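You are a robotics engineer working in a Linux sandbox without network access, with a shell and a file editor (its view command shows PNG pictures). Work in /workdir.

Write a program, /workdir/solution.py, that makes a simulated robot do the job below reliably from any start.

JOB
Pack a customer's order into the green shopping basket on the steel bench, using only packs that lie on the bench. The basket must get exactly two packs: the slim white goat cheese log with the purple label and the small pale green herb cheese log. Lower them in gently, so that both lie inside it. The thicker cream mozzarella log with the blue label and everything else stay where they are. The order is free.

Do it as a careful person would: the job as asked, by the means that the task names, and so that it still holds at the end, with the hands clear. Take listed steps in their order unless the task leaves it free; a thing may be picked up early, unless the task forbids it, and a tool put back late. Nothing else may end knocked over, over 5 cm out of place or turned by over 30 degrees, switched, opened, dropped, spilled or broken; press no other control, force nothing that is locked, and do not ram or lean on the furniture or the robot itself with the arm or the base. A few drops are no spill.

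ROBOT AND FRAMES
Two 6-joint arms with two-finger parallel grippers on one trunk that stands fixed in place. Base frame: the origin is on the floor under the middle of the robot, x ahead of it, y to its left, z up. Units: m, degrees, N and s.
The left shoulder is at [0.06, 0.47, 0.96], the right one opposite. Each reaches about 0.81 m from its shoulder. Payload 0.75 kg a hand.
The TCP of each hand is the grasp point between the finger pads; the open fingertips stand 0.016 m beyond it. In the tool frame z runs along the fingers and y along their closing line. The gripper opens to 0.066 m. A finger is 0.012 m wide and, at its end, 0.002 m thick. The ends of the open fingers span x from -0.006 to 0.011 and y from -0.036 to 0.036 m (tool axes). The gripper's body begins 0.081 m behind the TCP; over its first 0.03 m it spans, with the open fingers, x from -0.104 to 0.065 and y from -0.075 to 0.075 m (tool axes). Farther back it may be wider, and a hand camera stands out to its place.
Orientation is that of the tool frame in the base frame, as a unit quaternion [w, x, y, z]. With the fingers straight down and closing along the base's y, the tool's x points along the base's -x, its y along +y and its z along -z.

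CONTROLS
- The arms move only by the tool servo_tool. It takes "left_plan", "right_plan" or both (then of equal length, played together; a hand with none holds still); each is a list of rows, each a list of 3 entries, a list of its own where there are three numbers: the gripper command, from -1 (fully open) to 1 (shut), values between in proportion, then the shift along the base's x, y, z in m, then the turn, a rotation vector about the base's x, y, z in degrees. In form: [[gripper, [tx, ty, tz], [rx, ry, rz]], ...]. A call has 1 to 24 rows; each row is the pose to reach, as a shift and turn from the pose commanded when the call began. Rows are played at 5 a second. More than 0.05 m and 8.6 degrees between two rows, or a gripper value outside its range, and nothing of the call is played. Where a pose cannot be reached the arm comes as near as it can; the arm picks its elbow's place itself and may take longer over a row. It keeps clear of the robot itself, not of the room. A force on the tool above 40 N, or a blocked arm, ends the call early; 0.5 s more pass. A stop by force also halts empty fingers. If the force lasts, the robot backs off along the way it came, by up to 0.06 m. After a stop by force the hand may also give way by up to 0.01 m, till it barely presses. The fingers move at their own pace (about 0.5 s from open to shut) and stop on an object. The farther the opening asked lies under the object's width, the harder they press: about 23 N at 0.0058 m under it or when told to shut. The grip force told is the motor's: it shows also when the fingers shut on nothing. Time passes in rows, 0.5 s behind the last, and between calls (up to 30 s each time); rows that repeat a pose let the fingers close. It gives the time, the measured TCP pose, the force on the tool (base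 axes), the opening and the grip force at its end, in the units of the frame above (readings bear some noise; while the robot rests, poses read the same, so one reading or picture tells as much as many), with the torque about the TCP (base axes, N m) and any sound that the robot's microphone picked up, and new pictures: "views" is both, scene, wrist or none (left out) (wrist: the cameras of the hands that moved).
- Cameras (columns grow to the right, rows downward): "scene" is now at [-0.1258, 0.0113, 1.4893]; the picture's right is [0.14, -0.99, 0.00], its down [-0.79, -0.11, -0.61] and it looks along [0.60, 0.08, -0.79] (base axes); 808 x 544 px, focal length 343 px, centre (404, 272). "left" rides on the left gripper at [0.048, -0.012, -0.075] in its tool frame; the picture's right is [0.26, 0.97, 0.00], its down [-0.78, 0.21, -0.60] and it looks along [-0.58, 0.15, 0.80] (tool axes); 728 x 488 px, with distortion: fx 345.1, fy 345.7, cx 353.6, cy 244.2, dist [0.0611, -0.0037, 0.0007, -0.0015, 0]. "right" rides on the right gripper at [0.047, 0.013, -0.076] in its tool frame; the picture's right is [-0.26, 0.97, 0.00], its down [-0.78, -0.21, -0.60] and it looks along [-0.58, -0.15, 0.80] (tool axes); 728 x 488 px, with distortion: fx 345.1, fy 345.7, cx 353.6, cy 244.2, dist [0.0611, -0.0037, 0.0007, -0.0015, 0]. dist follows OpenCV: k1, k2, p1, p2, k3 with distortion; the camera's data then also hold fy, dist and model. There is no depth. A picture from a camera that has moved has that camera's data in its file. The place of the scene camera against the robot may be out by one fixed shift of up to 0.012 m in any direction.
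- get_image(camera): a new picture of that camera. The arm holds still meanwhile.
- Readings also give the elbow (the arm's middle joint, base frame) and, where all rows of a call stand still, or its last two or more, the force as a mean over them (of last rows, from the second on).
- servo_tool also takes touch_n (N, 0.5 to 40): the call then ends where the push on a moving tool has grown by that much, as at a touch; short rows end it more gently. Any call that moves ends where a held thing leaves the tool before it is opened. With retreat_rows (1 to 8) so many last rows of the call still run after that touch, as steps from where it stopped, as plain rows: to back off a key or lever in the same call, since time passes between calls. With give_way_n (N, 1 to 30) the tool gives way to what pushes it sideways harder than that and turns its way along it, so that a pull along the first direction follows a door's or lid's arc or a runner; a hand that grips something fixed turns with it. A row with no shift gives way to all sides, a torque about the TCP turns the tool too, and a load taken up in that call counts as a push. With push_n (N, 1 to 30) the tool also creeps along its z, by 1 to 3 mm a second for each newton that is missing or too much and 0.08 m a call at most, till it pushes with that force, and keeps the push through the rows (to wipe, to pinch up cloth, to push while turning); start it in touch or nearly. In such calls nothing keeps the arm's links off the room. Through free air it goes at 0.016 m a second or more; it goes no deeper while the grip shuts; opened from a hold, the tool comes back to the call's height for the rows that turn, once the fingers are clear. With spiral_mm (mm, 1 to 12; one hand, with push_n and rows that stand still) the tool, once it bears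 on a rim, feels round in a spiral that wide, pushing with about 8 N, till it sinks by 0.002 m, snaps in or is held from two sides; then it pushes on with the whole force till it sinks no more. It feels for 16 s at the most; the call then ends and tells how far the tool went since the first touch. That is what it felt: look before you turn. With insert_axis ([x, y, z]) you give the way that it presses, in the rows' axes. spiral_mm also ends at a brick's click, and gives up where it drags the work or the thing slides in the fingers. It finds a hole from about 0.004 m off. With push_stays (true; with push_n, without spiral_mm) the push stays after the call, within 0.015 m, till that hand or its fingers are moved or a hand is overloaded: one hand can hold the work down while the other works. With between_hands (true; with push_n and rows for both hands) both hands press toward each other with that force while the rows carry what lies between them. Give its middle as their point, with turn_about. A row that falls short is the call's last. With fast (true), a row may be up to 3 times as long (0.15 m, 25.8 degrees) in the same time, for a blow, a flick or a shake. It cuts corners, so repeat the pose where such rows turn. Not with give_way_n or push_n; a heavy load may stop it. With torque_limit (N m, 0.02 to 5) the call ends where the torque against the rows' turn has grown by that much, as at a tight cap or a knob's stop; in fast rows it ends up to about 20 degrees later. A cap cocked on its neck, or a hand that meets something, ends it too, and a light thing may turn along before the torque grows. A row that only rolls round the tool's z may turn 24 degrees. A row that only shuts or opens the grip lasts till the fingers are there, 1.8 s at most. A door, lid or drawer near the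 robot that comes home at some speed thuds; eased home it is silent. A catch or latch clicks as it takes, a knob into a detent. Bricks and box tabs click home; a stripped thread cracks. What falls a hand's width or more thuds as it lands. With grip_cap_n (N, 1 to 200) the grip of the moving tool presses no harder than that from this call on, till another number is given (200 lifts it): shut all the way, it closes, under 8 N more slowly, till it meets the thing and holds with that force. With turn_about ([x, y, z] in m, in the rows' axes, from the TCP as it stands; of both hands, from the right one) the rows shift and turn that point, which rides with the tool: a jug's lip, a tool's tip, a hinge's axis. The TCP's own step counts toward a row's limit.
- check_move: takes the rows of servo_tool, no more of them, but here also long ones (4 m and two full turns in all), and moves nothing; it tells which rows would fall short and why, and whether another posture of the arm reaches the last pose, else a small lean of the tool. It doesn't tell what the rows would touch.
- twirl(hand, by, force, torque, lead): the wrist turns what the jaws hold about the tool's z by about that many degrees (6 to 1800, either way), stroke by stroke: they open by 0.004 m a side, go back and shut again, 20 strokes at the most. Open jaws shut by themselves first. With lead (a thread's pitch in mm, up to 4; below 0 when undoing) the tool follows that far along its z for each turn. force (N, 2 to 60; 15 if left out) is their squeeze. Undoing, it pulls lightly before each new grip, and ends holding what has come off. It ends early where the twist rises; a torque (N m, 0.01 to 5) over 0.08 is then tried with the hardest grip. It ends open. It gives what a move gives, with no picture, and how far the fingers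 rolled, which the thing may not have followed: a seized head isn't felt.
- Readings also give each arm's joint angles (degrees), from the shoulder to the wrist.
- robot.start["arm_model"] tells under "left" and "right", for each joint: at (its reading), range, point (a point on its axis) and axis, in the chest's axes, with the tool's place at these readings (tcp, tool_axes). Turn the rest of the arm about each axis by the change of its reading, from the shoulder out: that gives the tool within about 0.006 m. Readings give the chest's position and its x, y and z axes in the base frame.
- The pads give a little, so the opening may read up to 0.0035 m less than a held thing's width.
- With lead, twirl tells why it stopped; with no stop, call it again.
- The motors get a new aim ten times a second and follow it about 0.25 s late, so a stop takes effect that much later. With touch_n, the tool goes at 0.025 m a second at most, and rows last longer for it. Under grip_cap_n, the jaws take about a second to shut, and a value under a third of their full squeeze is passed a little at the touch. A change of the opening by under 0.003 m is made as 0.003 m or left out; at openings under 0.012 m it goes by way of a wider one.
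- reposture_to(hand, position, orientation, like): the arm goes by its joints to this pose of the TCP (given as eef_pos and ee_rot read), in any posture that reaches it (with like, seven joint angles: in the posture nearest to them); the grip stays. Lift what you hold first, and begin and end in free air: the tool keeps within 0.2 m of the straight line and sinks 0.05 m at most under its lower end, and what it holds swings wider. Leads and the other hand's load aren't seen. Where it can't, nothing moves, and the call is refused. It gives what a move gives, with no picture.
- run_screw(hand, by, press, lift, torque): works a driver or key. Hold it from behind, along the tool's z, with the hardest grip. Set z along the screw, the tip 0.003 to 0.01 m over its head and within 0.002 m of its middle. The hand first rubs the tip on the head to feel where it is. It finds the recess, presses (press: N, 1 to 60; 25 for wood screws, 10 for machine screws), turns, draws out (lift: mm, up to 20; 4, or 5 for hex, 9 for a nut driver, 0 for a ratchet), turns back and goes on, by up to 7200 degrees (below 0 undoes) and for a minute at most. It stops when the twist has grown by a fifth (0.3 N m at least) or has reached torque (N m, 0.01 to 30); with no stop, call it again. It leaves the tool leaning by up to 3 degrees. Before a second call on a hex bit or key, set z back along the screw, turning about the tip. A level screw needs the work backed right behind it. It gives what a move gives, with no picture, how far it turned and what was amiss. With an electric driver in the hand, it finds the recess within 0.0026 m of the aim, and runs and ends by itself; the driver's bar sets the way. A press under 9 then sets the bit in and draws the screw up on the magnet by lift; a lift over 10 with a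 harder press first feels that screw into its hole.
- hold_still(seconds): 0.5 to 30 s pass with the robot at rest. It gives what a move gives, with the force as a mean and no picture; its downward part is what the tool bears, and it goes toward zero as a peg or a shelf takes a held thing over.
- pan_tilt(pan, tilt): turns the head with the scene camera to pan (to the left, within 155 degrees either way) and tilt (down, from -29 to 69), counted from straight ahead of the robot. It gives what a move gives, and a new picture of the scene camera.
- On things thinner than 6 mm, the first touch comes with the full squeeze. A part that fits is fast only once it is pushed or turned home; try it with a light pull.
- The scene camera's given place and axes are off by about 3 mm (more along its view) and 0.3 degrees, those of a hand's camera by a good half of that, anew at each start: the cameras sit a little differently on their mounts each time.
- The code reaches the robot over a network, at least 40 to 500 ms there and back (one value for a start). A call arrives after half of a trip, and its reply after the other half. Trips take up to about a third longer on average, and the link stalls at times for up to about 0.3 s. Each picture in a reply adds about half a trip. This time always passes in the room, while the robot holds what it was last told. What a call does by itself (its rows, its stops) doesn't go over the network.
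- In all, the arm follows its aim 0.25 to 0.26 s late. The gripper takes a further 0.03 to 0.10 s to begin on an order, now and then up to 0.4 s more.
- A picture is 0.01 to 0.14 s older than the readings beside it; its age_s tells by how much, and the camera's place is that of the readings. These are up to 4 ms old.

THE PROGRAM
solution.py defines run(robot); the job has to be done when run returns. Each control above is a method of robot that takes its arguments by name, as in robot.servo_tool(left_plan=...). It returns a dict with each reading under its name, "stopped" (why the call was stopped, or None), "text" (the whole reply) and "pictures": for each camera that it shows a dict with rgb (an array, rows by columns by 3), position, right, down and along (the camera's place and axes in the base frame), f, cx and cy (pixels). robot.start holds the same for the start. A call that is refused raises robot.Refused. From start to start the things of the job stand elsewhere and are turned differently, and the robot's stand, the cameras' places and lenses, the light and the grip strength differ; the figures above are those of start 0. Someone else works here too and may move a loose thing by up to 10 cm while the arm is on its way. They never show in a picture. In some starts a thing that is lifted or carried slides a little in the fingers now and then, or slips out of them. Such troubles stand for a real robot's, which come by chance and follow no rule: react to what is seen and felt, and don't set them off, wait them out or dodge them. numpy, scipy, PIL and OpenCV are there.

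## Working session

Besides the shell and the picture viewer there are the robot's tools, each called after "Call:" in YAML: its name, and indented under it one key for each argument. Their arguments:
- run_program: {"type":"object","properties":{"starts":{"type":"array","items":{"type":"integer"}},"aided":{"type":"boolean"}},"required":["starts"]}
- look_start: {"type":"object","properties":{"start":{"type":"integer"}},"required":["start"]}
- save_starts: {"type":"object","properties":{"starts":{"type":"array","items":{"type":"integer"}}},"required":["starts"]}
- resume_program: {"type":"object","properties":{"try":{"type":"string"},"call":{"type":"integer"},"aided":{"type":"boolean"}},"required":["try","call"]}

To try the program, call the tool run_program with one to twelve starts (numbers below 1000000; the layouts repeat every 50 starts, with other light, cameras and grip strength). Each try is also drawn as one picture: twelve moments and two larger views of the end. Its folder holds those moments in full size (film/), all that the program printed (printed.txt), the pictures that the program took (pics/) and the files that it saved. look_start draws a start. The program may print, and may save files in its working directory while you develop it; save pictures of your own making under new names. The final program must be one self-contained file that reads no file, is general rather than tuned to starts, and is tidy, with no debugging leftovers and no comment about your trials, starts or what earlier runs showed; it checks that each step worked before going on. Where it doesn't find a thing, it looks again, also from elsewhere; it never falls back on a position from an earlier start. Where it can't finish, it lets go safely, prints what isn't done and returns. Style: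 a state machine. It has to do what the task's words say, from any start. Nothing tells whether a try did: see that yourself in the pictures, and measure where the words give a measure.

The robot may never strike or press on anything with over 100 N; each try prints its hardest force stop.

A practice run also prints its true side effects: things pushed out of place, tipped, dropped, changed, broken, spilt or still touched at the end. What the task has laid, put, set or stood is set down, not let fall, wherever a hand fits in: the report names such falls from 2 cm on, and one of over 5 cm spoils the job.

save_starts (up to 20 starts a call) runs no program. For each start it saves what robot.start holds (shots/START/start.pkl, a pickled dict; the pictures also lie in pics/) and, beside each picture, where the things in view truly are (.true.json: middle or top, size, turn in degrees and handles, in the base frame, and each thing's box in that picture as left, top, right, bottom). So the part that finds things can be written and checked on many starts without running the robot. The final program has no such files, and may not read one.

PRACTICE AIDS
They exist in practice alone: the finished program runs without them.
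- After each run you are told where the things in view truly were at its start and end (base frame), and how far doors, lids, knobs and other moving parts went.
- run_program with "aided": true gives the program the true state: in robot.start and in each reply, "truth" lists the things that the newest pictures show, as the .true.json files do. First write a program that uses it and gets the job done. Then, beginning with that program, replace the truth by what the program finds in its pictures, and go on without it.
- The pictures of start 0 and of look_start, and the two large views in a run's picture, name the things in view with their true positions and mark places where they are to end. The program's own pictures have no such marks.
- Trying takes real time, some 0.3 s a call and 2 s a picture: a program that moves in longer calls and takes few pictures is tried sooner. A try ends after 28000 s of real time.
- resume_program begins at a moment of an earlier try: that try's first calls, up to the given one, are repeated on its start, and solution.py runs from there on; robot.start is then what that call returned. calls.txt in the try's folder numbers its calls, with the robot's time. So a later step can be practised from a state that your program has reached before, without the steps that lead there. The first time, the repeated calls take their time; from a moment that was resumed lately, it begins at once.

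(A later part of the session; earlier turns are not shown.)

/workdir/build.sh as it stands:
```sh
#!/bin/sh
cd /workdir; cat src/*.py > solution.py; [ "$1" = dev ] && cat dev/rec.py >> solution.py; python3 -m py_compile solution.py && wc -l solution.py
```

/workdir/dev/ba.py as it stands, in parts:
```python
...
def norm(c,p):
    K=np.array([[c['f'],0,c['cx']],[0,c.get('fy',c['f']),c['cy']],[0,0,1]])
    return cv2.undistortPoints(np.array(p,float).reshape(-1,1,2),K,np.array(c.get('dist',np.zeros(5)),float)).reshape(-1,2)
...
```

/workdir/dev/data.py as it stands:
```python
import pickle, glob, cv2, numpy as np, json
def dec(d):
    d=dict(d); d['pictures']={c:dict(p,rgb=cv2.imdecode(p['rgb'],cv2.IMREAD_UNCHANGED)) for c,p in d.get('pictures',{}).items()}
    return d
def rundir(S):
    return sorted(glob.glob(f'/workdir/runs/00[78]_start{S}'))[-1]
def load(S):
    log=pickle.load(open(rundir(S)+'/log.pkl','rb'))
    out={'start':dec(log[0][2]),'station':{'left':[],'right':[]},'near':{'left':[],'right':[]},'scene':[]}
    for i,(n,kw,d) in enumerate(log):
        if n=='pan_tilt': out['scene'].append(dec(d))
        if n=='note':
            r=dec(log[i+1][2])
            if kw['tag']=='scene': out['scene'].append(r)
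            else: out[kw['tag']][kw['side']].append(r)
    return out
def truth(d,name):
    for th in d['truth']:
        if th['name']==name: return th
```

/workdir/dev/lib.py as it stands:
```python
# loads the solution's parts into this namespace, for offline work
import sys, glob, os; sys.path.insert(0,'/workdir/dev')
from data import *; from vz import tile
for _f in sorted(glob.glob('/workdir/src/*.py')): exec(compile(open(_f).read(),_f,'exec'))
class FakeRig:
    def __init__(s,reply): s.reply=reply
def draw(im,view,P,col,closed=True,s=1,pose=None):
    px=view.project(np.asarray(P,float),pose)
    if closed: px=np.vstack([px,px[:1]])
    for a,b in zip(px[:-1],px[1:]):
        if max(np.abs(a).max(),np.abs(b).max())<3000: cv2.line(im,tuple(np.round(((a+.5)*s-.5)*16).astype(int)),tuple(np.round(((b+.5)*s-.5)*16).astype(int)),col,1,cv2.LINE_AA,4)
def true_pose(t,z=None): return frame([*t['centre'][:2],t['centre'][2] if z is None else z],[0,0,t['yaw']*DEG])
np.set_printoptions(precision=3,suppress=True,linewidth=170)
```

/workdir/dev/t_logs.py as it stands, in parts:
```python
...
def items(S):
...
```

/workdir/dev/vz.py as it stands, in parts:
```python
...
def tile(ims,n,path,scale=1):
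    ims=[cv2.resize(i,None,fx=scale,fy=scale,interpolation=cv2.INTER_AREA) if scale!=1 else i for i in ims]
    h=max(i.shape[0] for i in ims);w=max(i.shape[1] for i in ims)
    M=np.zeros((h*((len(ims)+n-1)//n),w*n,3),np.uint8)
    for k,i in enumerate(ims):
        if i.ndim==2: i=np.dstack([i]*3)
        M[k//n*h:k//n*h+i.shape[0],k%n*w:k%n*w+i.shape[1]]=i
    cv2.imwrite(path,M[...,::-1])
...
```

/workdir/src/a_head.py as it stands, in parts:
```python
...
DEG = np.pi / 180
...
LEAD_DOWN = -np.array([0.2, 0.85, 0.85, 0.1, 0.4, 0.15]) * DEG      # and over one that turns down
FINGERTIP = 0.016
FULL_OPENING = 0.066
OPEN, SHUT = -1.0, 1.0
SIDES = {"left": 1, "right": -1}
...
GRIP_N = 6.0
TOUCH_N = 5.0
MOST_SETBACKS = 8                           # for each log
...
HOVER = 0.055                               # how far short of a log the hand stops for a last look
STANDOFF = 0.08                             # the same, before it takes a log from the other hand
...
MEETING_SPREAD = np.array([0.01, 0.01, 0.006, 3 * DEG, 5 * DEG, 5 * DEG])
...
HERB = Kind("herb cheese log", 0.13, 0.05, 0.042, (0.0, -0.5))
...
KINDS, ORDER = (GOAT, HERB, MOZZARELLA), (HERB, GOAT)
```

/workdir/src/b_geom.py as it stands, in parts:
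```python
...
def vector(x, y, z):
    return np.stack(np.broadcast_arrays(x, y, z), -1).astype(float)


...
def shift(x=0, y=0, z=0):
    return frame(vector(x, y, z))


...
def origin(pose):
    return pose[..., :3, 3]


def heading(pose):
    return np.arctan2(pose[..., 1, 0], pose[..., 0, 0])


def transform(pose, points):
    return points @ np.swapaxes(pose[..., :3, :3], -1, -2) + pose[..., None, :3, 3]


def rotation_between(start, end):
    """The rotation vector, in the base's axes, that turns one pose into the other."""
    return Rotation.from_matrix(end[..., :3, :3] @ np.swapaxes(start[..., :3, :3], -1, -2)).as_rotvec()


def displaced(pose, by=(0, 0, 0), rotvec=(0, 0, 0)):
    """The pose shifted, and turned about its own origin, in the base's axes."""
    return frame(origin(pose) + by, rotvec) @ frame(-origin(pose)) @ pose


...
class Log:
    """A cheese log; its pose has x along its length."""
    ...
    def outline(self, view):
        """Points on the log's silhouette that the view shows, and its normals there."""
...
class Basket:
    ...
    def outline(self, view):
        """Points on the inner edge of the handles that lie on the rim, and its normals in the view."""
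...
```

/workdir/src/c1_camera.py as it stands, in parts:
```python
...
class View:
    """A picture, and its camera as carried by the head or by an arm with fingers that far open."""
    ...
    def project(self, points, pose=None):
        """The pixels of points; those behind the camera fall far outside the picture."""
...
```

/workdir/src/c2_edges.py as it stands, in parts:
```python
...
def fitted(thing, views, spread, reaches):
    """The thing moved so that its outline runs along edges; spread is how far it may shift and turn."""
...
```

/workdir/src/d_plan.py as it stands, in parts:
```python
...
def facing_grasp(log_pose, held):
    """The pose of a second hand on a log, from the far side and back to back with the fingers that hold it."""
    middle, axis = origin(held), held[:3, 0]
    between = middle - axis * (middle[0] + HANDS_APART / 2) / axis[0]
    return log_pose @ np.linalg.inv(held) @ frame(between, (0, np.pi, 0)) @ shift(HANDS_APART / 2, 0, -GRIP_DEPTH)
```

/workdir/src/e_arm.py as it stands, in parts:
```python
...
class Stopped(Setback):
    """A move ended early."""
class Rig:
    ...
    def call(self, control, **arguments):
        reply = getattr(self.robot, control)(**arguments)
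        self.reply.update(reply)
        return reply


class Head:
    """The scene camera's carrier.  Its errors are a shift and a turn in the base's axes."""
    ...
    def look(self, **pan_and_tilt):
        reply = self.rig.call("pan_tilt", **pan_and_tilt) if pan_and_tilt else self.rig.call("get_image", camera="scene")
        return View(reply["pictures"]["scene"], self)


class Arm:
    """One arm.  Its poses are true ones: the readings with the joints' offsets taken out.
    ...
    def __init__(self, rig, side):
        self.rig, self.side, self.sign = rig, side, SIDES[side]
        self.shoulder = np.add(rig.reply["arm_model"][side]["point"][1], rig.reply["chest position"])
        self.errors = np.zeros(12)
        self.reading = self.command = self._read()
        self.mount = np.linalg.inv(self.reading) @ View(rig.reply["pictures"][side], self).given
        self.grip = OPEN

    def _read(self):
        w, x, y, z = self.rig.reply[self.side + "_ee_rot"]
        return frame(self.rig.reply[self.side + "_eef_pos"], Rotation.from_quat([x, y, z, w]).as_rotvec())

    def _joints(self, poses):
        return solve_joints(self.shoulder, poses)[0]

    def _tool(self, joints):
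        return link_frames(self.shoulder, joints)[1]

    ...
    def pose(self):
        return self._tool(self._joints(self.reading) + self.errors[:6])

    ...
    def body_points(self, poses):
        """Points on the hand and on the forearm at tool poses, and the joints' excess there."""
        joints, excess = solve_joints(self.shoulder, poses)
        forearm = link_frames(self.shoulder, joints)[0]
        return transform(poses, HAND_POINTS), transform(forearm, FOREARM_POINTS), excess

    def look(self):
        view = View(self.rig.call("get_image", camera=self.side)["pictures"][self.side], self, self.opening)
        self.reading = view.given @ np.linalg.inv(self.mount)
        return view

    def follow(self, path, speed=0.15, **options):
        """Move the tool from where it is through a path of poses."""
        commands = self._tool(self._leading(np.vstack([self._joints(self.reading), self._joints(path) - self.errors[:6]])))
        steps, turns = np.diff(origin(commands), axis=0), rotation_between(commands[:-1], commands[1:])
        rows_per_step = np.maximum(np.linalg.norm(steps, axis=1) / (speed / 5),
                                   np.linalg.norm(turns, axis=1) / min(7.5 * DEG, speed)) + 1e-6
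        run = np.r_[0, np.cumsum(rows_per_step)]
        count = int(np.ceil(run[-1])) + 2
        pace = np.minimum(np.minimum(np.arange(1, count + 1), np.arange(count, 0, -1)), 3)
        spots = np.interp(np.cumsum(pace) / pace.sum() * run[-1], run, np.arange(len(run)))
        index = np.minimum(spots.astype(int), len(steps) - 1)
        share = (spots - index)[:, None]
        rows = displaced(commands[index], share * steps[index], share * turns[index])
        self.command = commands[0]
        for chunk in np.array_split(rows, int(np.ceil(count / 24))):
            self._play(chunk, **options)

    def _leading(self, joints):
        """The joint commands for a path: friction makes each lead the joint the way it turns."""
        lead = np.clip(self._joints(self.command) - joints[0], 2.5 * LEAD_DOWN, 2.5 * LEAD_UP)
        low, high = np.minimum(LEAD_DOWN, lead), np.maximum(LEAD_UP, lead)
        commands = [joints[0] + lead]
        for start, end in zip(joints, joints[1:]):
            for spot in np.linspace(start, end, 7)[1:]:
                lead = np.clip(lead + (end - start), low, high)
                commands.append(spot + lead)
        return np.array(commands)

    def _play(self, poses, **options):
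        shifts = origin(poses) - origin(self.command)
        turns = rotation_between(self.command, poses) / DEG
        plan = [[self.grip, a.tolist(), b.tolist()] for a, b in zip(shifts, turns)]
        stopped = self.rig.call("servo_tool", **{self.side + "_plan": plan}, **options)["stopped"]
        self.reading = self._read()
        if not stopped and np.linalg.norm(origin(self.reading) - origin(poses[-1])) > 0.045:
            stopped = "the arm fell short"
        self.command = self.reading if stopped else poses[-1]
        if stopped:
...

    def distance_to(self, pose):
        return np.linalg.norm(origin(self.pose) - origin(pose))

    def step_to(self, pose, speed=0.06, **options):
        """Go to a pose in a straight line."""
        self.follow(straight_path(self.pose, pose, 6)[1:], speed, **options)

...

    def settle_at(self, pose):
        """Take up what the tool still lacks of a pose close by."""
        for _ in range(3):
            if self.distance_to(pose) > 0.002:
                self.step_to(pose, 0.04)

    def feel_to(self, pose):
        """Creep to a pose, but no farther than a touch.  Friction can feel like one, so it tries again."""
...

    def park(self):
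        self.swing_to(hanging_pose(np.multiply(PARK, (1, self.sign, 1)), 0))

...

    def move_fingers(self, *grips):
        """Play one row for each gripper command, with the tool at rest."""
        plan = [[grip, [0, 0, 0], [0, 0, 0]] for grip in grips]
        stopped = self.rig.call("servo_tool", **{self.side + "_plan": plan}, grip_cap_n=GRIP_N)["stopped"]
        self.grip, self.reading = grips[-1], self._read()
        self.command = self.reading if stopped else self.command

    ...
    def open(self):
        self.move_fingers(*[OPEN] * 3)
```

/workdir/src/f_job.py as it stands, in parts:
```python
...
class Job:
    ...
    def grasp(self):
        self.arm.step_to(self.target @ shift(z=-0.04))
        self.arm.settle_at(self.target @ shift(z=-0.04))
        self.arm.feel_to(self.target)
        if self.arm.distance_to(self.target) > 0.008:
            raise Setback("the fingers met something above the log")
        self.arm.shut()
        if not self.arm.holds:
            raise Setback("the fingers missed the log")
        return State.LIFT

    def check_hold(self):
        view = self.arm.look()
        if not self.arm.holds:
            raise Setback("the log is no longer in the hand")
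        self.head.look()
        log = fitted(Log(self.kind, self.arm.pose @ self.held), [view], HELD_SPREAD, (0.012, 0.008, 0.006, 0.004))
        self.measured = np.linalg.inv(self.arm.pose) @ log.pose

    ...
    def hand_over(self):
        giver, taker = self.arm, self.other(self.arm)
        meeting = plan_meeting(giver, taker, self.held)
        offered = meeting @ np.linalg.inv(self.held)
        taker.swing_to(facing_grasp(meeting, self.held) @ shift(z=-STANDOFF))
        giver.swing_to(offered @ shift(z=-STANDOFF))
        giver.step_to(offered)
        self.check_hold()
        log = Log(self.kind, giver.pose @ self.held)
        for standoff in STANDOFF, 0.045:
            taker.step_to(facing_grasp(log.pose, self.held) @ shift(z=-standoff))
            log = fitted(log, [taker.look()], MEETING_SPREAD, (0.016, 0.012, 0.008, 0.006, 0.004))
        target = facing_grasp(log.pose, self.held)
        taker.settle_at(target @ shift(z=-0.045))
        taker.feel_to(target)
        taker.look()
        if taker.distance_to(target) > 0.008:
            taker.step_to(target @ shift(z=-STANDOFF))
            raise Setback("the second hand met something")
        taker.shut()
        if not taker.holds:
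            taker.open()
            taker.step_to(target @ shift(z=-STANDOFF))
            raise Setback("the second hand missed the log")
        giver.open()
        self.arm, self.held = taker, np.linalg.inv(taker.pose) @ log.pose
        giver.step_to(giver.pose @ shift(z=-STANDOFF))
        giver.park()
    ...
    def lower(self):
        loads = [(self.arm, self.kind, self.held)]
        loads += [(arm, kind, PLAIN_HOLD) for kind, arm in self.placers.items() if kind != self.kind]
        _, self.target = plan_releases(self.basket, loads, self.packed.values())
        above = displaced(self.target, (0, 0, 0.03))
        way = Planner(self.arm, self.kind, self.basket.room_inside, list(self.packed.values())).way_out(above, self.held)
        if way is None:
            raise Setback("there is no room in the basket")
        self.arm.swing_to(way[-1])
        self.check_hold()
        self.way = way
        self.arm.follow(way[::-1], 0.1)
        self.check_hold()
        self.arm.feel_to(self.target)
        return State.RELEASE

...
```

```bash
cd /workdir && cat > dev/rl.py <<'E'
# read a run's log
exec(open('/workdir/dev/lib.py').read())
KN={k.name:k for k in KINDS}; TN={k:k.name.split()[0]+' log pack' for k in KINDS}
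class Run:
    def __init__(s,name):
        s.dir=sorted(glob.glob(f'/workdir/runs/{name}'))[-1]; s.log=pickle.load(open(s.dir+'/log.pkl','rb'))
        s.rig=FakeRig(dec(s.log[0][2])); s.head=Head(s.rig); s.arms={x:Arm(s.rig,x) for x in SIDES}
    def at(s,i):
        n,kw,d=s.log[i]; j=kw.get('_job',{})
        if j: s.head.errors,s.arms['left'].errors,s.arms['right'].errors=j['errors']
        for k in range(i,-1,-1):
            if 'left_eef_pos' in s.log[k][2]: s.rig.reply={**s.rig.reply,**s.log[k][2]}; break
        for a in s.arms.values(): a.reading=a._read()
        return n,kw,d,j
    def view(s,i):
        n,kw,d,j=s.at(i); c,p=next(iter(dec(d)['pictures'].items()))
        if c=='scene': return View(p,s.head)
        v=View(p,s.arms[c],s.arms[c].opening); s.arms[c].reading=v.given@np.linalg.inv(s.arms[c].mount); return v
    def truth(s,i,name):
        for k in range(i,-1,-1):
            for t in s.log[k][2].get('truth') or []:
                if t['name']==name: return dict(t,age=i-k)
    def show(s,a,b):
        for i in range(a,min(b,len(s.log))):
            n,kw,d,j=s.at(i); side=next((k[:-5] for k in kw if k.endswith('_plan')),None)
            if side:
                arm=s.arms[side]; pl=kw[side+'_plan']
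                print(i,j['state'][:4],side[0],'rows',len(pl),'d',np.array(pl[-1][1])*1e3,'t %.1f'%d['time'],'pos',origin(arm.pose),'-tgt',None if j['target'] is None else np.round((origin(arm.pose)-origin(j['target']))*1e3,1),'F',d[side+'_wrist_force'],'w',d[side+'_width'],'g',d[side+'_gripper_force'],(d['stopped'] or '')[:150])
            else: print(i,j['state'][:4],n,{k:v for k,v in kw.items() if k!='_job'})
E
cat > /tmp/t2.py <<'E'
exec(open('/workdir/dev/rl.py').read())
r=Run('009_start1'); r.show(44,56); r.show(126,154); r.show(157,170); print(r.log[52][2]['text'])
E
python3 /tmp/t2.py
```

```text
44 APPR r rows 8 d [132.532 162.165 -32.847] t 78.1 pos [ 0.344 -0.388  1.126] -tgt None F [-12.1, -4.2, -9.2] w 0.066 g 0.0 
45 APPR r rows 12 d [  -8.087   -5.68  -173.063] t 81.2 pos [ 0.34  -0.394  0.958] -tgt None F [3.0, -0.4, 7.8] w 0.066 g 0.0 
46 APPR get_image {'camera': 'right'}
47 APPR r rows 7 d [ -1.901   2.832 -82.933] t 84.3 pos [ 0.34  -0.39   0.876] -tgt None F [2.4, 1.8, 7.8] w 0.066 g 0.1 
48 APPR get_image {'camera': 'right'}
49 GRAS r rows 4 d [  5.598   1.415 -12.344] t 86.5 pos [ 0.344 -0.39   0.861] -tgt [-1.1 -0.4 35.5] F [-1.0, 0.2, 6.2] w 0.066 g 0.0 
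50 GRAS r rows 3 d [-1.269 -0.248  4.798] t 87.9 pos [ 0.342 -0.391  0.859] -tgt [-3.6 -1.2 33.7] F [13.7, 3.7, -3.5] w 0.066 g 0.0 
51 GRAS r rows 4 d [6.951 2.821 9.58 ] t 89.4 pos [ 0.343 -0.389  0.865] -tgt [-2.1  0.4 39.9] F [-2.1, -0.1, -11.3] w 0.066 g 0.1 
52 GRAS r rows 3 d [ 2.886 -2.495 -3.411] t 90.8 pos [ 0.346 -0.39   0.866] -tgt [ 0.7 -0.7 40.9] F [-6.9, -1.2, -2.1] w 0.066 g 0.2 
53 GRAS r rows 17 d [-12.985  -1.863 -53.022] t 92.3 pos [ 0.348 -0.39   0.867] -tgt [ 2.2 -1.1 41.3] F [-6.3, -2.5, -0.7] w 0.066 g 0.0 stopped in row 4 (right hand): the force on the tool changed by as much as was asked; the commanded pose now lies on the row's line, as far along as t
54 RECO r rows 3 d [0. 0. 0.] t 93.7 pos [ 0.348 -0.39   0.867] -tgt [ 2.3 -1.  41.5] F [-10.2, -2.5, -1.8] w 0.066 g 0.1 
55 RECO r rows 16 d [ -0.385   1.74  264.803] t 97.6 pos [ 0.348 -0.389  1.13 ] -tgt [  3.1   0.8 304.8] F [-12.8, -3.1, -12.5] w 0.066 g 0.0 
126 APPR r rows 8 d [130.383 159.407 -29.31 ] t 253.2 pos [ 0.348 -0.389  1.13 ] -tgt [  4.1   0.9 304.7] F [-12.7, -4.4, -10.3] w 0.066 g 0.1 
127 APPR r rows 12 d [  -6.236   -3.522 -173.08 ] t 256.4 pos [ 0.345 -0.392  0.963] -tgt [  0.2  -2.5 138.2] F [1.9, 0.3, 7.6] w 0.066 g 0.2 
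128 APPR get_image {'camera': 'right'}
129 APPR r rows 7 d [ -3.13    2.671 -83.241] t 259.4 pos [ 0.342 -0.39   0.88 ] -tgt [-2.4 -0.2 54.4] F [4.0, -0.2, 7.3] w 0.066 g 0.1 
130 APPR get_image {'camera': 'right'}
131 GRAS r rows 4 d [  3.096  -2.036 -14.946] t 261.6 pos [ 0.345 -0.391  0.864] -tgt [ 1.1 -0.9 39. ] F [2.4, 1.9, 8.5] w 0.066 g 0.1 
132 GRAS r rows 13 d [ -2.659   0.751 -40.456] t 265.0 pos [ 0.343 -0.39   0.823] -tgt [-0.7 -0.1 -1.7] F [4.0, 1.1, 6.9] w 0.066 g 0.0 
133 GRAS r rows 7 d [0. 0. 0.] t 268.4 pos [ 0.342 -0.39   0.823] -tgt [-1.5 -0.2 -2.6] F [0.3, -0.7, 3.9] w 0.0482 g 4.6 
134 LIFT get_image {'camera': 'right'}
135 LIFT get_image {'camera': 'scene'}
136 LIFT r rows 10 d [ 8.443  3.18  68.283] t 272.1 pos [ 0.344 -0.387  0.877] -tgt [ 0.3  2.8 52.3] F [-1.6, -1.1, -13.0] w 0.0482 g 5.4 
137 LIFT get_image {'camera': 'right'}
138 LIFT get_image {'camera': 'scene'}
139 LIFT r rows 15 d [ -1.999  -1.243 243.456] t 276.9 pos [ 0.346 -0.389  1.129] -tgt [  2.    0.7 303.9] F [-11.7, -4.9, -13.8] w 0.0482 g 5.2 
140 LIFT get_image {'camera': 'right'}
141 LIFT get_image {'camera': 'scene'}
142 LOWE r rows 10 d [ 48.896 280.586  -2.681] t 282.8 pos [ 0.397 -0.108  1.124] -tgt [-20.2 -16.  295. ] F [-15.7, -17.1, -14.2] w 0.0482 g 4.7 
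143 LOWE get_image {'camera': 'right'}
144 LOWE get_image {'camera': 'scene'}
145 LOWE r rows 17 d [  26.601   17.601 -271.006] t 288.0 pos [ 0.419 -0.094  0.854] -tgt [ 2.1 -2.2 24.7] F [-15.9, -18.2, 0.2] w 0.0482 g 4.4 
146 LOWE get_image {'camera': 'right'}
147 LOWE get_image {'camera': 'scene'}
148 LOWE r rows 12 d [ -7.074  -3.043 -36.118] t 290.4 pos [ 0.42  -0.094  0.85 ] -tgt [ 2.9 -2.  21. ] F [-5.6, -6.8, -2.2] w 0.0482 g 4.5 stopped in row 4 (right hand): the force on the tool changed by as much as was asked; the commanded pose now lies on the row's line, as far along as t
149 LOWE r rows 10 d [ -6.117   1.661 -28.119] t 291.9 pos [ 0.42  -0.094  0.849] -tgt [ 2.9 -1.9 20.5] F [1.5, 1.1, -1.4] w 0.0482 g 4.3 stopped in row 3 (right hand): the force on the tool changed by as much as was asked; the commanded pose now lies on the row's line, as far along as t
150 RELE get_image {'camera': 'right'}
151 RELE get_image {'camera': 'scene'}
152 RELE r rows 3 d [0. 0. 0.] t 294.4 pos [ 0.42  -0.094  0.85 ] -tgt [ 2.8 -1.9 20.7] F [0.8, 0.7, -0.3] w 0.066 g 0.1 
153 RELE r rows 17 d [-24.475 -14.047 279.53 ] t 298.6 pos [ 0.397 -0.106  1.134] -tgt [-20.8 -14.3 304.8] F [-5.7, -6.4, -3.7] w 0.066 g 0.1 
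157 APPR l rows 11 d [ 170.294 -229.033  -30.229] t 310.1 pos [0.389 0.314 1.128] -tgt [-28.5 406.2 298.7] F [-12.5, 5.9, -8.2] w 0.066 g 0.0 
158 APPR l rows 12 d [  -8.242    0.971 -173.064] t 313.3 pos [0.382 0.315 0.961] -tgt [-35.  406.4 131.7] F [1.0, -0.3, 6.2] w 0.066 g 0.1 
159 APPR get_image {'camera': 'left'}
160 APPR l rows 7 d [  1.597   4.957 -83.765] t 316.4 pos [0.382 0.317 0.875] -tgt [-34.9 409.1  45.7] F [1.5, -1.4, 7.4] w 0.066 g 0.1 
161 APPR get_image {'camera': 'left'}
162 GRAS l rows 4 d [ -1.576  -5.951 -13.91 ] t 318.5 pos [0.382 0.313 0.86 ] -tgt [-1.5  1.1 35. ] F [2.2, -0.2, 6.5] w 0.066 g 0.2 
163 GRAS l rows 5 d [ 7.619 -4.105 14.146] t 320.3 pos [0.383 0.313 0.861] -tgt [ 0.   0.6 35.9] F [2.9, -1.6, -5.6] w 0.066 g 0.1 
164 GRAS l rows 3 d [-1.064 -0.092  3.374] t 321.7 pos [0.383 0.313 0.863] -tgt [-0.4  0.3 37.6] F [0.3, 0.2, -9.5] w 0.066 g 0.1 
165 GRAS l rows 3 d [-0.908  0.351  0.123] t 323.0 pos [0.384 0.312 0.866] -tgt [ 0.9 -0.1 40.7] F [9.5, -4.1, -5.8] w 0.066 g 0.1 
166 GRAS l rows 17 d [ -6.434   3.441 -57.441] t 325.0 pos [0.382 0.314 0.863] -tgt [-1.4  1.3 38.1] F [-6.4, 3.6, -1.4] w 0.066 g 0.1 stopped in row 6 (left hand): the force on the tool changed by as much as was asked; the commanded pose now lies on the row's line, as far along as th
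167 GRAS l rows 13 d [ -1.618  -0.561 -43.137] t 326.6 pos [0.379 0.314 0.86 ] -tgt [-4.   1.4 34.8] F [-0.3, 0.5, -4.0] w 0.066 g 0.0 stopped in row 4 (left hand): the force on the tool changed by as much as was asked; the commanded pose now lies on the row's line, as far along as th
168 GRAS l rows 13 d [  1.831   1.068 -39.937] t 328.2 pos [0.379 0.315 0.861] -tgt [-4.2  2.2 35.2] F [-0.5, 1.9, -1.8] w 0.066 g 0.1 stopped in row 4 (left hand): the force on the tool changed by as much as was asked; the commanded pose now lies on the row's line, as far along as th
169 RECO l rows 3 d [0. 0. 0.] t 329.6 pos [0.379 0.315 0.86 ] -tgt [-4.4  2.3 35. ] F [2.4, -0.7, 0.0] w 0.066 g 0.0 
time: 90.8
left_eef_pos: [0.2125, 0.547, 1.1609]
left_ee_rot: [-0.01, -0.017, 1.0, -0.014]
left_wrist_force: [3.9, 2.1, 3.4]
left_moment: [-0.08, 0.08, -0.04]
left_width: 0.066
left_gripper_force: 0.1
left_joint angles: [-27.8, -30.6, 0.0, 98.7, 1.0, 113.7, -25.5]
left_elbow: [-0.03, 0.4229, 1.2489]
right_eef_pos: [0.3424, -0.3911, 0.8656]
right_ee_rot: [-0.008, -0.232, 0.973, -0.004]
right_wrist_force: [-6.9, -1.2, -2.1]
right_moment: [-0.25, 0.4, 0.02]
right_width: 0.066
right_gripper_force: 0.2
right_joint angles: [15.9, 1.4, 0.0, 128.7, -0.5, 50.9, -10.7]
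right_elbow: [0.1239, -0.4521, 1.2579]
right joints allow a turn about the tool's z of: [180.0, -160.0]
chest position: [-0.0, 0.0, 0.9601]
chest axes: [[1.0, 0.0, 0.0], [0.0, 1.0, 0.0], [0.0, 0.0, 1.0]]
head pan, tilt: [0.0, 47.0]
```

```bash
cd /workdir && cat > /tmp/t3.py <<'E'
exec(open('/workdir/dev/rl.py').read())
r=Run('009_start1'); print(r.log[53][2]['stopped']); print(r.log[149][2]['text'][:700])
cmd={s:r.arms[s]._read() for s in SIDES}; prev={s:r.arms[s]._joints(cmd[s]) for s in SIDES}
for i in range(1,53):
    n,kw,d,j=r.at(i); side=next((k[:-5] for k in kw if k.endswith('_plan')),None)
    if side:
        a=r.arms[side]; pl=kw[side+'_plan']; P=[displaced(cmd[side],p[1],np.array(p[2])*DEG) for p in pl]; cmd[side]=P[-1]; q=a._joints(a.reading)
        print(i,side[0],'dq',np.round((q-prev[side])/DEG,1),'lead',np.round((a._joints(cmd[side])-q)/DEG,2),np.round((origin(cmd[side])-origin(a.reading))*1e3,1)); prev[side]=q
    elif n=='get_image' and kw['camera']!='scene':
        r.view(i); a=r.arms[kw['camera']]; q=a._joints(a.reading); print('      later',np.round((q-prev[a.side])/DEG,2))
E
python3 /tmp/t3.py
```

```text
stopped in row 4 (right hand): the force on the tool changed by as much as was asked; the commanded pose now lies on the row's line, as far along as the tool got
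time: 291.9
left_eef_pos: [0.2143, 0.544, 1.161]
left_ee_rot: [-0.008, -0.012, 1.0, -0.014]
left_wrist_force: [0.4, 0.2, -0.1]
left_moment: [0.01, -0.01, 0.04]
left_width: 0.066
left_gripper_force: 0.1
left_joint angles: [-26.8, -30.6, 0.0, 98.7, 1.1, 113.6, -25.0]
left_elbow: [-0.031, 0.424, 1.2491]
right_eef_pos: [0.4171, -0.0957, 0.8486]
right_ee_rot: [-0.032, -0.427, 0.904, -0.025]
right_wrist_force: [1.5, 1.1, -1.4]
right_moment: [0.16, -0.13, 0.02]
right_width: 0.0482
right_gripper_force: 4.3
right_joint angles: [46.8, 42.7, 0.0, 65.1, -1.3, 76.6, -3.4]
right_elbow: [0.2291, -0.2901, 1.1401]
right joints allow a turn about the tool's z of: [170.0, -170.0]
chest position: [-0.0, 0.0, 0.
1 l dq [ 27.  -11.5   8.3  -0.3   3.   26.9] lead [-0.05 -0.36  0.03  0.12  0.02 -0.02] [-1.3 -0.4  0.9]
2 r dq [-27.6 -10.9   7.    0.6   3.5 -27. ] lead [ 0.78 -0.96  1.2  -0.34 -0.39  0.43] [-2.8  2.9 -2.9]
4 r dq [28.  11.1 -8.3 -0.7 -2.9 27.3] lead [ 0.21  0.22  0.15 -0.05 -0.85  0.19] [ 3.5  0.7 -1.7]
      later [ 0.06 -0.05  0.02  0.04 -0.08 -0.02]
6 r dq [ 29.1 -12.2  15.5  -0.1  -3.5  29.2] lead [ 0.09 -0.72  0.67  0.45 -0.69  0.17] [-1.8  1.  -1.1]
      later [ 0.33 -0.14  0.18 -0.1  -0.12  0.19]
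8 r dq [-44.1   0.7  24.5   0.8 -24.6 -53.8] lead [-0.33  1.02  0.59 -0.17 -1.13 -0.46] [ 1.5 -2.2 -6.5]
      later [-0.13 -0.2   0.21  0.01 -0.13 -0.17]
10 r dq [  1.6  33.4 -45.4  -0.3  12.6 -13.5] lead [ 0.73  0.32 -1.22 -0.44  0.63  0.03] [3.  2.6 4.3]
      later [-0.1  -0.07  0.07  0.04 -0.12 -0.14]
12 r dq [ 16.    1.  -17.2  10.5  15.1 -21. ] lead [ 0.26  0.32 -1.5  -0.38  0.6  -0.44] [1.4 0.3 5.2]
      later [-0.15 -0.2   0.27 -0.   -0.08 -0.25]
14 r dq [ 36.3 -29.6  22.7  -8.6 -13.6  53.4] lead [-0.16 -1.06  0.89  0.02 -0.59 -0.15] [-2.2 -2.6  0.3]
      later [ 0.11 -0.39  0.37  0.05 -0.09  0.08]
16 r dq [ 10.6  27.8 -26.7  -3.8  -1.7  19.7] lead [-0.    0.47 -1.29 -0.06  0.21  0.11] [1.8 1.8 4.1]
      later [ 0.04 -0.11  0.2   0.01 -0.1  -0.01]
18 r dq [ -4.8 -27.9  33.6 -13.3  15.4  11. ] lead [-0.6  -0.84  0.63  0.09 -0.12 -0.07] [-1.5 -4.2 -0.2]
      later [ 0.13 -0.11  0.25 -0.01 -0.03  0.12]
20 r dq [-71.2  -4.6   1.8  14.9   3.1 -51.1] lead [-0.69 -0.75  0.67 -0.03 -0.02 -0.57] [-4.2 -0.4 -1. ]
21 l dq [-27.3  11.3  -9.    0.3  -3.  -27.3] lead [ 0.26  0.61 -0.33 -0.01 -0.4   0.38] [ 4.1  1.  -0.9]
      later [-0.05  0.04 -0.07  0.07  0.01  0.06]
23 l dq [-29.6 -12.1  15.8   0.2  -3.4 -29.6] lead [ 0.53 -0.51 -0.09 -0.38  0.02  0.62] [-1.  1.  2.]
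      later [-0.12 -0.03  0.07  0.12 -0.02  0.1 ]
25 l dq [ 45.5   1.4  24.1  -1.  -24.9  55.7] lead [-0.09  0.66  0.16  0.37 -0.3  -0.35] [ 0.5  1.1 -3.1]
      later [ 0.2  -0.09  0.18 -0.01 -0.14  0.2 ]
27 l dq [ -2.7  32.4 -46.    0.5  13.7  11.8] lead [-0.52  0.5  -0.97  0.64  0.3   0.08] [ 3.2 -0.5  1.8]
      later [-0.07  0.1  -0.22  0.09  0.16  0.06]
29 l dq [-15.2   1.6 -17.3 -10.3  15.1  21.5] lead [-0.48  0.24 -0.59  0.21 -0.17  0.27] [ 2.1 -2.5  1.3]
      later [ 0.03 -0.17  0.2  -0.04 -0.06  0.17]
31 l dq [-35.9 -29.5  23.1   7.9 -14.  -53.1] lead [-0.78 -1.35  0.98  0.54 -0.56 -0.42] [-4.9  1.7  1. ]
      later [-0.29 -0.1   0.13  0.05 -0.11 -0.2 ]
33 l dq [-12.   27.8 -26.7   4.8  -1.8 -20.7] lead [ 0.15  0.08 -0.86 -0.13  0.2   0.17] [ 0.8 -0.   4.3]
      later [-0.13 -0.12  0.2   0.11 -0.39 -0.1 ]
35 l dq [  5.6 -28.1  33.8  12.8  15.4  -9.9] lead [ 0.36 -0.94  0.6  -0.01  0.05 -0.33] [-2.5  4.2  0.3]
      later [ 0.06 -0.05  0.08  0.04  0.13  0.07]
37 l dq [ 71.8  -4.4   1.9 -15.    3.   51.7] lead [-0.21 -0.73  0.42  0.16  0.15 -0.19] [-3.3 -1.8  0.2]
38 r dq [ 41.1  39.3 -31.8   5.3   5.6  27. ] lead [-0.14 -0.47  0.25 -0.09  0.01 -0.39] [-1.5 -1.6  1.8]
      later [ 0.03 -0.09  0.1  -0.02 -0.09 -0.05]
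40 r dq [-42.  -38.3  30.6  -5.7  -4.3 -32.8] lead [ 0.41 -1.47  1.82 -0.61 -1.    0.04] [-4.3  1.4 -4.3]
41 l dq [-41.1  38.  -30.7  -7.    5.9 -36.5] lead [-0.26  0.8  -1.6  -0.1   0.93 -0.2 ] [ 1.9 -2.2  2.7]
      later [-0.15 -0.    0.03  0.04 -0.1   0.  ]
43 l dq [ 41.4 -37.9  30.2   6.   -4.   34.7] lead [-0.19 -0.94  0.79  0.43 -0.45  0.01] [-3.  -0.6 -1. ]
44 r dq [ 43.6  18.6  -8.   -0.5 -10.7  21.5] lead [-0.01  0.76 -0.95 -0.16 -0.21 -0.19] [5.2 1.  0.9]
45 r dq [ -1.    2.3  30.3   0.4 -31.7  -0.6] lead [ 0.1   0.89 -0.17 -0.08 -0.14 -0.11] [ 1.2  0.6 -3.7]
      later [ 0.04 -0.14  0.21 -0.04 -0.08 -0.06]
47 r dq [  0.5   8.1   8.8   0.2 -17.2   0. ] lead [ 0.09  1.05 -0.17 -0.16 -0.16  0.22] [ 0.1  0.  -4.6]
      later [-0.02 -0.1   0.28 -0.02 -0.18 -0.07]
49 r dq [-0.1  2.8  0.2 -0.  -2.8 -0.2] lead [ 0.27  0.51 -0.2  -0.4  -0.31  0.62] [ 1.4  0.7 -1.8]
50 r dq [ 0.1 -0.2  0.7 -0.3 -0.5  0.3] lead [ 0.29 -0.73 -0.24 -0.36  0.02  0.61] [2.7 1.3 4.7]
51 r dq [ 0.2 -0.9 -0.3 -0.   0.6  0.4] lead [ 0.07 -0.65 -1.19 -0.09  0.19  0.25] [8.1 2.5 8.1]
52 r dq [-0.5 -0.  -0.2  0.3 -0.2 -0.3] lead [-0.12  0.17 -1.14 -0.25 -0.18  0.02] [8.2 1.  3.7]
```

```bash
cd /workdir && python3 - <<'E'
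s=open('src/e_arm.py').read()
a=s.index('    def follow('); b=s.index('    def distance_to')
s=s[:a]+'''    def follow(self, path, speed=0.15, **options):
        """Move the tool from where it is through a path of poses, speeding up and slowing down gently."""
        commands = self._tool(self._leading(np.vstack([self._joints(self.reading), self._joints(path) - self.errors[:6]])))
        steps, turns = np.diff(origin(commands), axis=0), rotation_between(commands[:-1], commands[1:])
        rows_per_step = np.maximum(np.linalg.norm(steps, axis=1) / (speed / 5),
                                   np.linalg.norm(turns, axis=1) / min(7.5 * DEG, speed)) + 1e-6
        run = np.r_[0, np.cumsum(rows_per_step)]
        count = int(np.ceil(run[-1])) + 2
        pace = np.minimum(np.minimum(np.arange(1, count + 1), np.arange(count, 0, -1)), 3)
        spots = np.interp(np.cumsum(pace) / pace.sum() * run[-1], run, np.arange(len(run)))
        index = np.minimum(spots.astype(int), len(steps) - 1)
        share = (spots - index)[:, None]
        start = commands[0]
        for rows in np.array_split(displaced(commands[index], share * steps[index], share * turns[index]), -(-count // 24)):
            shifts, turns = origin(rows) - origin(start), rotation_between(start, rows) / DEG
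            self._play([[self.grip, a.tolist(), b.tolist()] for a, b in zip(shifts, turns)], **options)
            start = rows[-1]
        if self.distance_to(path[-1]) > 0.04:
            raise Stopped(f"the {self.side} arm fell short")

    def _leading(self, joints):
        """The joint commands for a path: against friction, each leads its joint the way it turns."""
        commands = [joints[0] + self.lead]
        for start, end in zip(joints, joints[1:]):
            for spot in np.linspace(start, end, 7)[1:]:
                self.lead = np.clip(self.lead + (end - start), -FRICTION_LEAD, FRICTION_LEAD)
                commands.append(spot + self.lead)
        return np.array(commands)

    def _play(self, plan, **options):
        stopped = self.rig.call("servo_tool", **{self.side + "_plan": plan}, **options)["stopped"]
        self.reading = self._read()
        if stopped:
            self.lead = np.zeros(6)
            raise Stopped(f"the {self.side} arm {stopped}")

'''+s[b:]
a=s.index('    def settle_at'); b=s.index('    def park')
s=s[:a]+'''    def ease_to(self, pose, run_up, **options):
        """Come up to a pose along a short run-up, in steps that each take up the error of the last."""
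        self.step_to(displaced(pose, -run_up), 0.05)
        for share in 0.55, 0.2, 0:
            self.step_to(displaced(pose, -share * run_up), 0.04, **options)

    def reach_round(self, pose):
        """Slip the open fingers over a log.  Friction can feel like a touch, so only a second one counts."""
        try:
            self.ease_to(pose, 0.038 * pose[:3, 2], touch_n=TOUCH_N)
        except Stopped:
            self.step_to(pose, 0.02, touch_n=1.6 * TOUCH_N)

'''+s[b:]
a=s.index('    def move_fingers')
s=s[:a]+'''    def move_fingers(self, grip, rows):
        self.grip = grip
        self._play([[grip, [0, 0, 0], [0, 0, 0]]] * rows, grip_cap_n=GRIP_N)

    def shut(self):
        self.move_fingers(SHUT, 7)

    def open(self):
        self.move_fingers(OPEN, 3)
'''
s=s.replace("self.errors = np.zeros(12)\n        self.reading = self.command = self._read()","self.errors, self.lead = np.zeros(12), np.zeros(6)\n        self.reading = self._read()")
open('src/e_arm.py','w').write(s)
s=open('src/a_head.py').read()
a=s.index('LEAD_UP'); b=s.index('FINGERTIP =')
s=s[:a]+'FRICTION_LEAD = np.array([0.15, 0.65, 0.5, 0.1, 0.25, 0.1]) * DEG   # of a command over a turning joint\n'+s[b:]
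s=s.replace('TOUCH_N = 5.0','TOUCH_N = 10.0')
open('src/a_head.py','w').write(s)
s=open('src/f_job.py').read()
a=s.index('        self.arm.step_to(self.target @ shift(z=-0.04))'); b=s.index('        self.arm.shut()')
s=s[:a]+'        self.arm.reach_round(self.target)\n'+s[b:]
a=s.index('        for standoff in STANDOFF, 0.045'); b=s.index('        taker.shut()')
s=s[:a]+'''        for standoff in STANDOFF, HOVER:
            taker.step_to(facing_grasp(log.pose, self.held) @ shift(z=-standoff))
            log = fitted(log, [taker.look()], MEETING_SPREAD, (0.016, 0.012, 0.008, 0.006, 0.004))
        self.target = target = facing_grasp(log.pose, self.held)
        taker.reach_round(target)
        taker.look()
'''+s[b:]
s=s.replace('''        self.arm.follow(way[::-1], 0.1)
        self.check_hold()
        self.arm.feel_to(self.target)
''','''        self.arm.follow(way[:0:-1], 0.1)
        self.check_hold()
        self.arm.ease_to(self.target, vector(0, 0, -0.03))
''')
open('src/f_job.py','w').write(s)
E
./build.sh dev
cat > /tmp/t4.py <<'E'
exec(open('/workdir/dev/rl.py').read())
r=Run('009_start1'); ims=[]
for i in (130,134,140,141,146,151,155):
    v=r.view(i); im=v.rgb.copy(); n,kw,d,j=r.at(i); a=r.arms['right']
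    if i>130 and i<155:
        L=Log(HERB,a.pose@j['held']); draw(im,v,transform(L.pose,L.outline(v)[0]),(255,0,0))
        t=r.truth(i,TN[HERB]); print(i,'true-est',(np.array(t['centre'])-origin(L.pose))*1e3,t['yaw'],heading(L.pose)/DEG,t['tilt'],t['age'])
    if v.carrier is r.head:
        for P in a.body_points(a.pose)[:2]:
            for p in v.project(P): cv2.circle(im,tuple(np.round(p).astype(int)),1,(255,255,0),-1)
        im=cv2.resize(im[110:390,330:730],None,fx=1.75,fy=1.75)
    ims.append(im)
tile(ims[1:],2,'/tmp/o.png',0.9)
E
python3 /tmp/t4.py
```

```text
1267 solution.py
134 true-est [-2.158  1.41   2.496] -158.0 21.77430429962294 0 0
140 true-est [-1.715  0.498  3.017] -159.0 20.96363605436083 0 0
141 true-est [-1.715  0.498  3.017] -159.0 20.96363605436083 0 0
146 true-est [-3.32   2.098  3.328] -134.0 45.67177534742484 2 0
151 true-est [-3.133  1.816  3.543] -135.0 45.248965777004436 3 0
```

View /tmp/o.png

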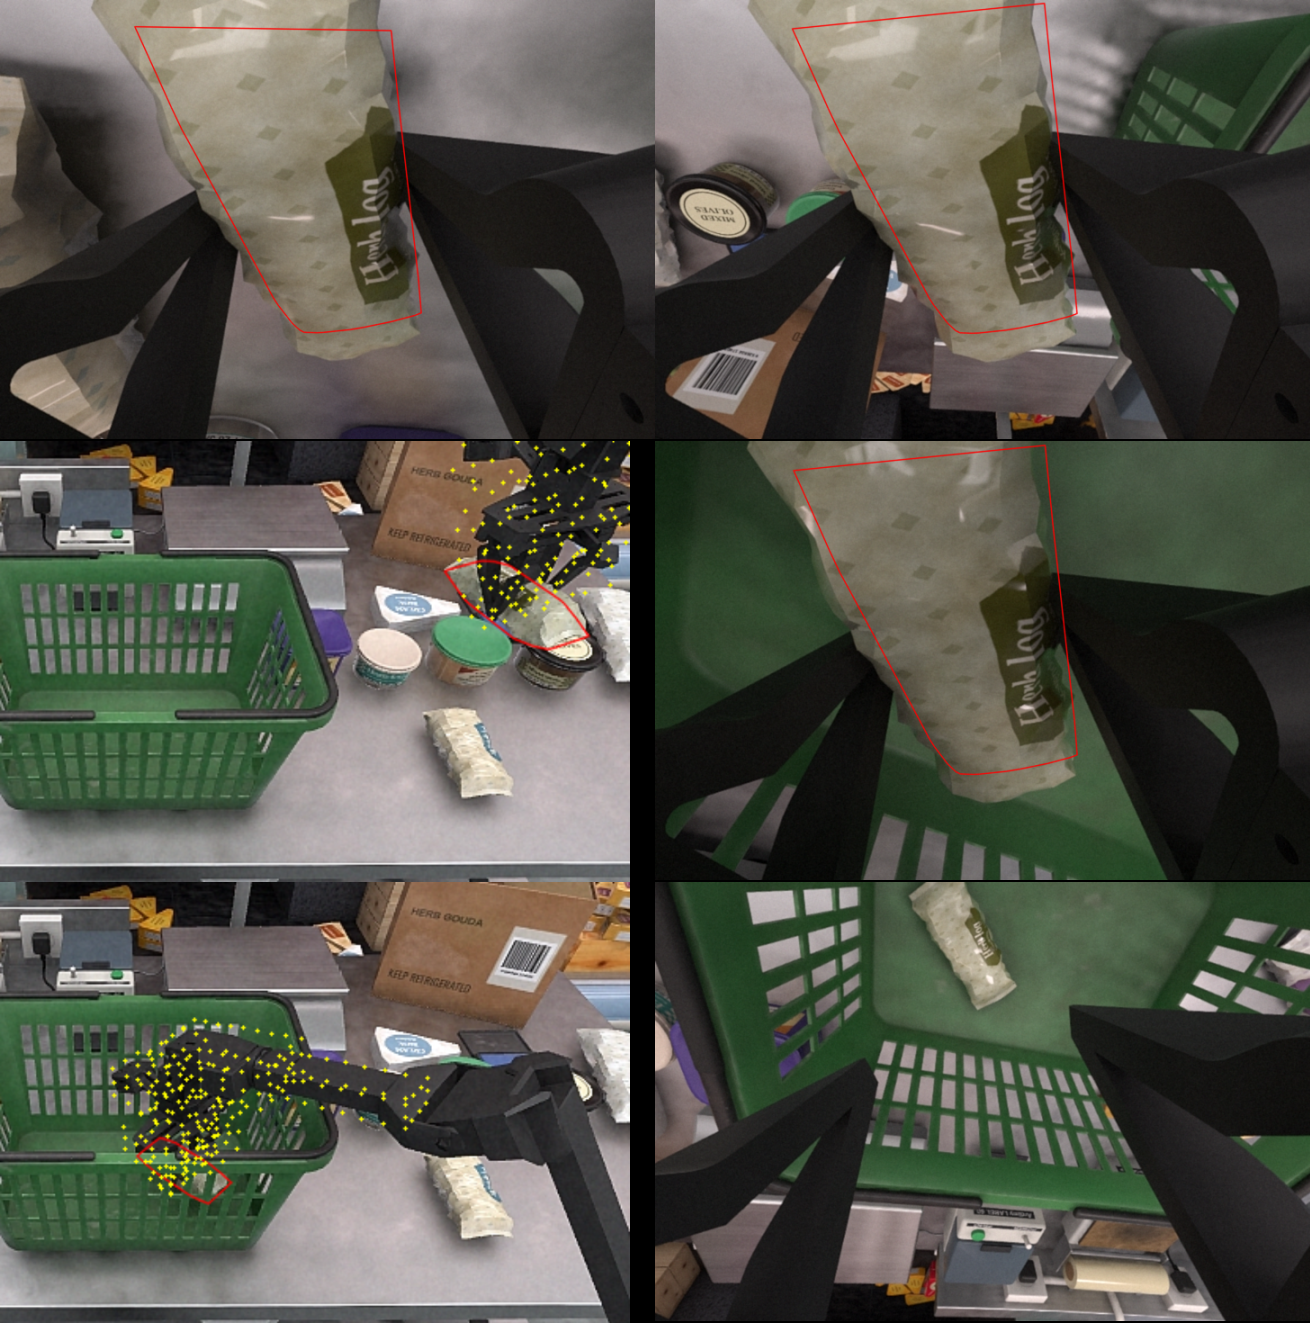

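Call:
run_program:
  starts: [1,4]
  aided: true

```text
start 1: the program ran to its end; ended at 229 s after 126 calls; force stops 0; side effects: none; picture: runs/010_start1/film.png
truly, at the start (base frame, m): goat log pack middle [0.378, 0.313, 0.821], turned 63.0 degrees; shopping basket middle [0.42, -0.02, 0.915], turned -90.0 degrees; herb log pack middle [0.339, -0.388, 0.821], turned -159.0 degrees; shopping basket right handle middle [0.421, -0.182, 1.034], turned to 90.0 degrees (shut 90.0, open -12.0); mozzarella log pack middle [0.39, -0.49, 0.825], turned 0.0 degrees; shopping basket left handle middle [0.421, 0.142, 1.034], turned to 90.0 degrees (shut 90.0, open -12.0); tub lid middle [0.57, -0.43, 0.851], turned -90.0 degrees; tub lid middle [0.58, -0.56, 0.86], turned -80.0 degrees; tub lid middle [0.575, -0.3, 0.885], turned -90.0 degrees; herb feta tub middle [0.57, -0.43, 0.826], turned -90.0 degrees; grated parmesan tub middle [0.58, -0.56, 0.831], turned -80.0 degrees; spare price tag middle [0.56, 0.52, 0.801], turned -90.0 degrees; expired brined feta tub middle [0.575, -0.3, 0.843], turned -90.0 degrees
truly, at the end (base frame, m): goat log pack middle [0.416, 0.045, 0.825], turned -43.0 degrees; shopping basket middle [0.42, -0.02, 0.915], turned -90.0 degrees; herb log pack middle [0.422, -0.089, 0.825], turned -65.0 degrees; mozzarella log pack middle [0.39, -0.49, 0.825], turned 0.0 degrees; shopping basket right handle middle [0.421, -0.182, 1.034], turned to 90.0 degrees (shut 90.0, open -12.0)
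truly, parts that move: shopping basket right handle turns from 90 (shut) to -12 (open) degrees: 90 at the start, 90 to 90 on the way, 90 at the end; shopping basket left handle turns from 90 (shut) to -12 (open) degrees: 90 at the start, 90 to 90 on the way, 90 at the end; deli scale tare button slides from 0 (shut) to 2 (open) mm: -0 at the start, -0 to -0 on the way, -0 at the end; sealer switch turns from -22 (shut) to 22 (open) degrees: -22 at the start, -22 to -22 on the way, -22 at the end; print button slides from 0 (shut) to 3 (open) mm: -0 at the start, -0 to -0 on the way, -0 at the end; printer switch turns from -22 (shut) to 22 (open) degrees: -22 at the start, -22 to -22 on the way, -22 at the end
approach: the log isn't under the hand
inspect (np.float64(0.22), np.True_)
inspect (np.float64(0.15), np.True_)
surv1 cali4 sear38 choo44 appr44 reco49 sear53 choo56 appr56 gras61 lift66 lowe74 rele84 insp88 sear91 choo91 appr91 gras96 lift101 lowe109 rele119 insp123 sear126 choo126 fini126 t=229

start 4: the program ran to its end; ended at 188 s after 114 calls; force stops 0; side effects: none; picture: runs/010_start4/film.png
truly, at the start (base frame, m): goat log pack middle [0.415, 0.363, 0.821], turned 143.0 degrees; shopping basket middle [0.47, -0.02, 0.915], turned -90.0 degrees; herb log pack middle [0.475, -0.302, 0.821], turned -25.0 degrees; shopping basket right handle middle [0.471, -0.182, 1.034], turned to 90.0 degrees (shut 90.0, open -12.0); mozzarella log pack middle [0.44, -0.49, 0.825], turned 0.0 degrees; shopping basket left handle middle [0.471, 0.142, 1.034], turned to 90.0 degrees (shut 90.0, open -12.0); tub lid middle [0.62, -0.43, 0.851], turned -90.0 degrees
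truly, at the end (base frame, m): goat log pack middle [0.455, 0.059, 0.825], turned 141.0 degrees; shopping basket middle [0.47, -0.02, 0.915], turned -90.0 degrees; herb log pack middle [0.466, -0.097, 0.825], turned 44.0 degrees; mozzarella log pack middle [0.44, -0.49, 0.825], turned 0.0 degrees
truly, parts that move: shopping basket right handle turns from 90 (shut) to -12 (open) degrees: 90 at the start, 90 to 90 on the way, 90 at the end; shopping basket left handle turns from 90 (shut) to -12 (open) degrees: 90 at the start, 90 to 90 on the way, 90 at the end; sealer switch turns from -22 (shut) to 22 (open) degrees: -22 at the start, -22 to -22 on the way, -22 at the end; deli scale tare button slides from 0 (shut) to 2 (open) mm: -0 at the start, -0 to -0 on the way, -0 at the end; print button slides from 0 (shut) to 3 (open) mm: -0 at the start, -0 to -0 on the way, -0 at the end
inspect (np.float64(0.18), np.True_)
inspect (np.float64(0.13), np.True_)
surv1 cali4 sear38 choo44 appr44 gras49 lift54 lowe62 rele72 insp76 sear79 choo79 appr79 gras84 lift89 lowe97 rele107 insp111 sear114 choo114 fini114 t=187
```

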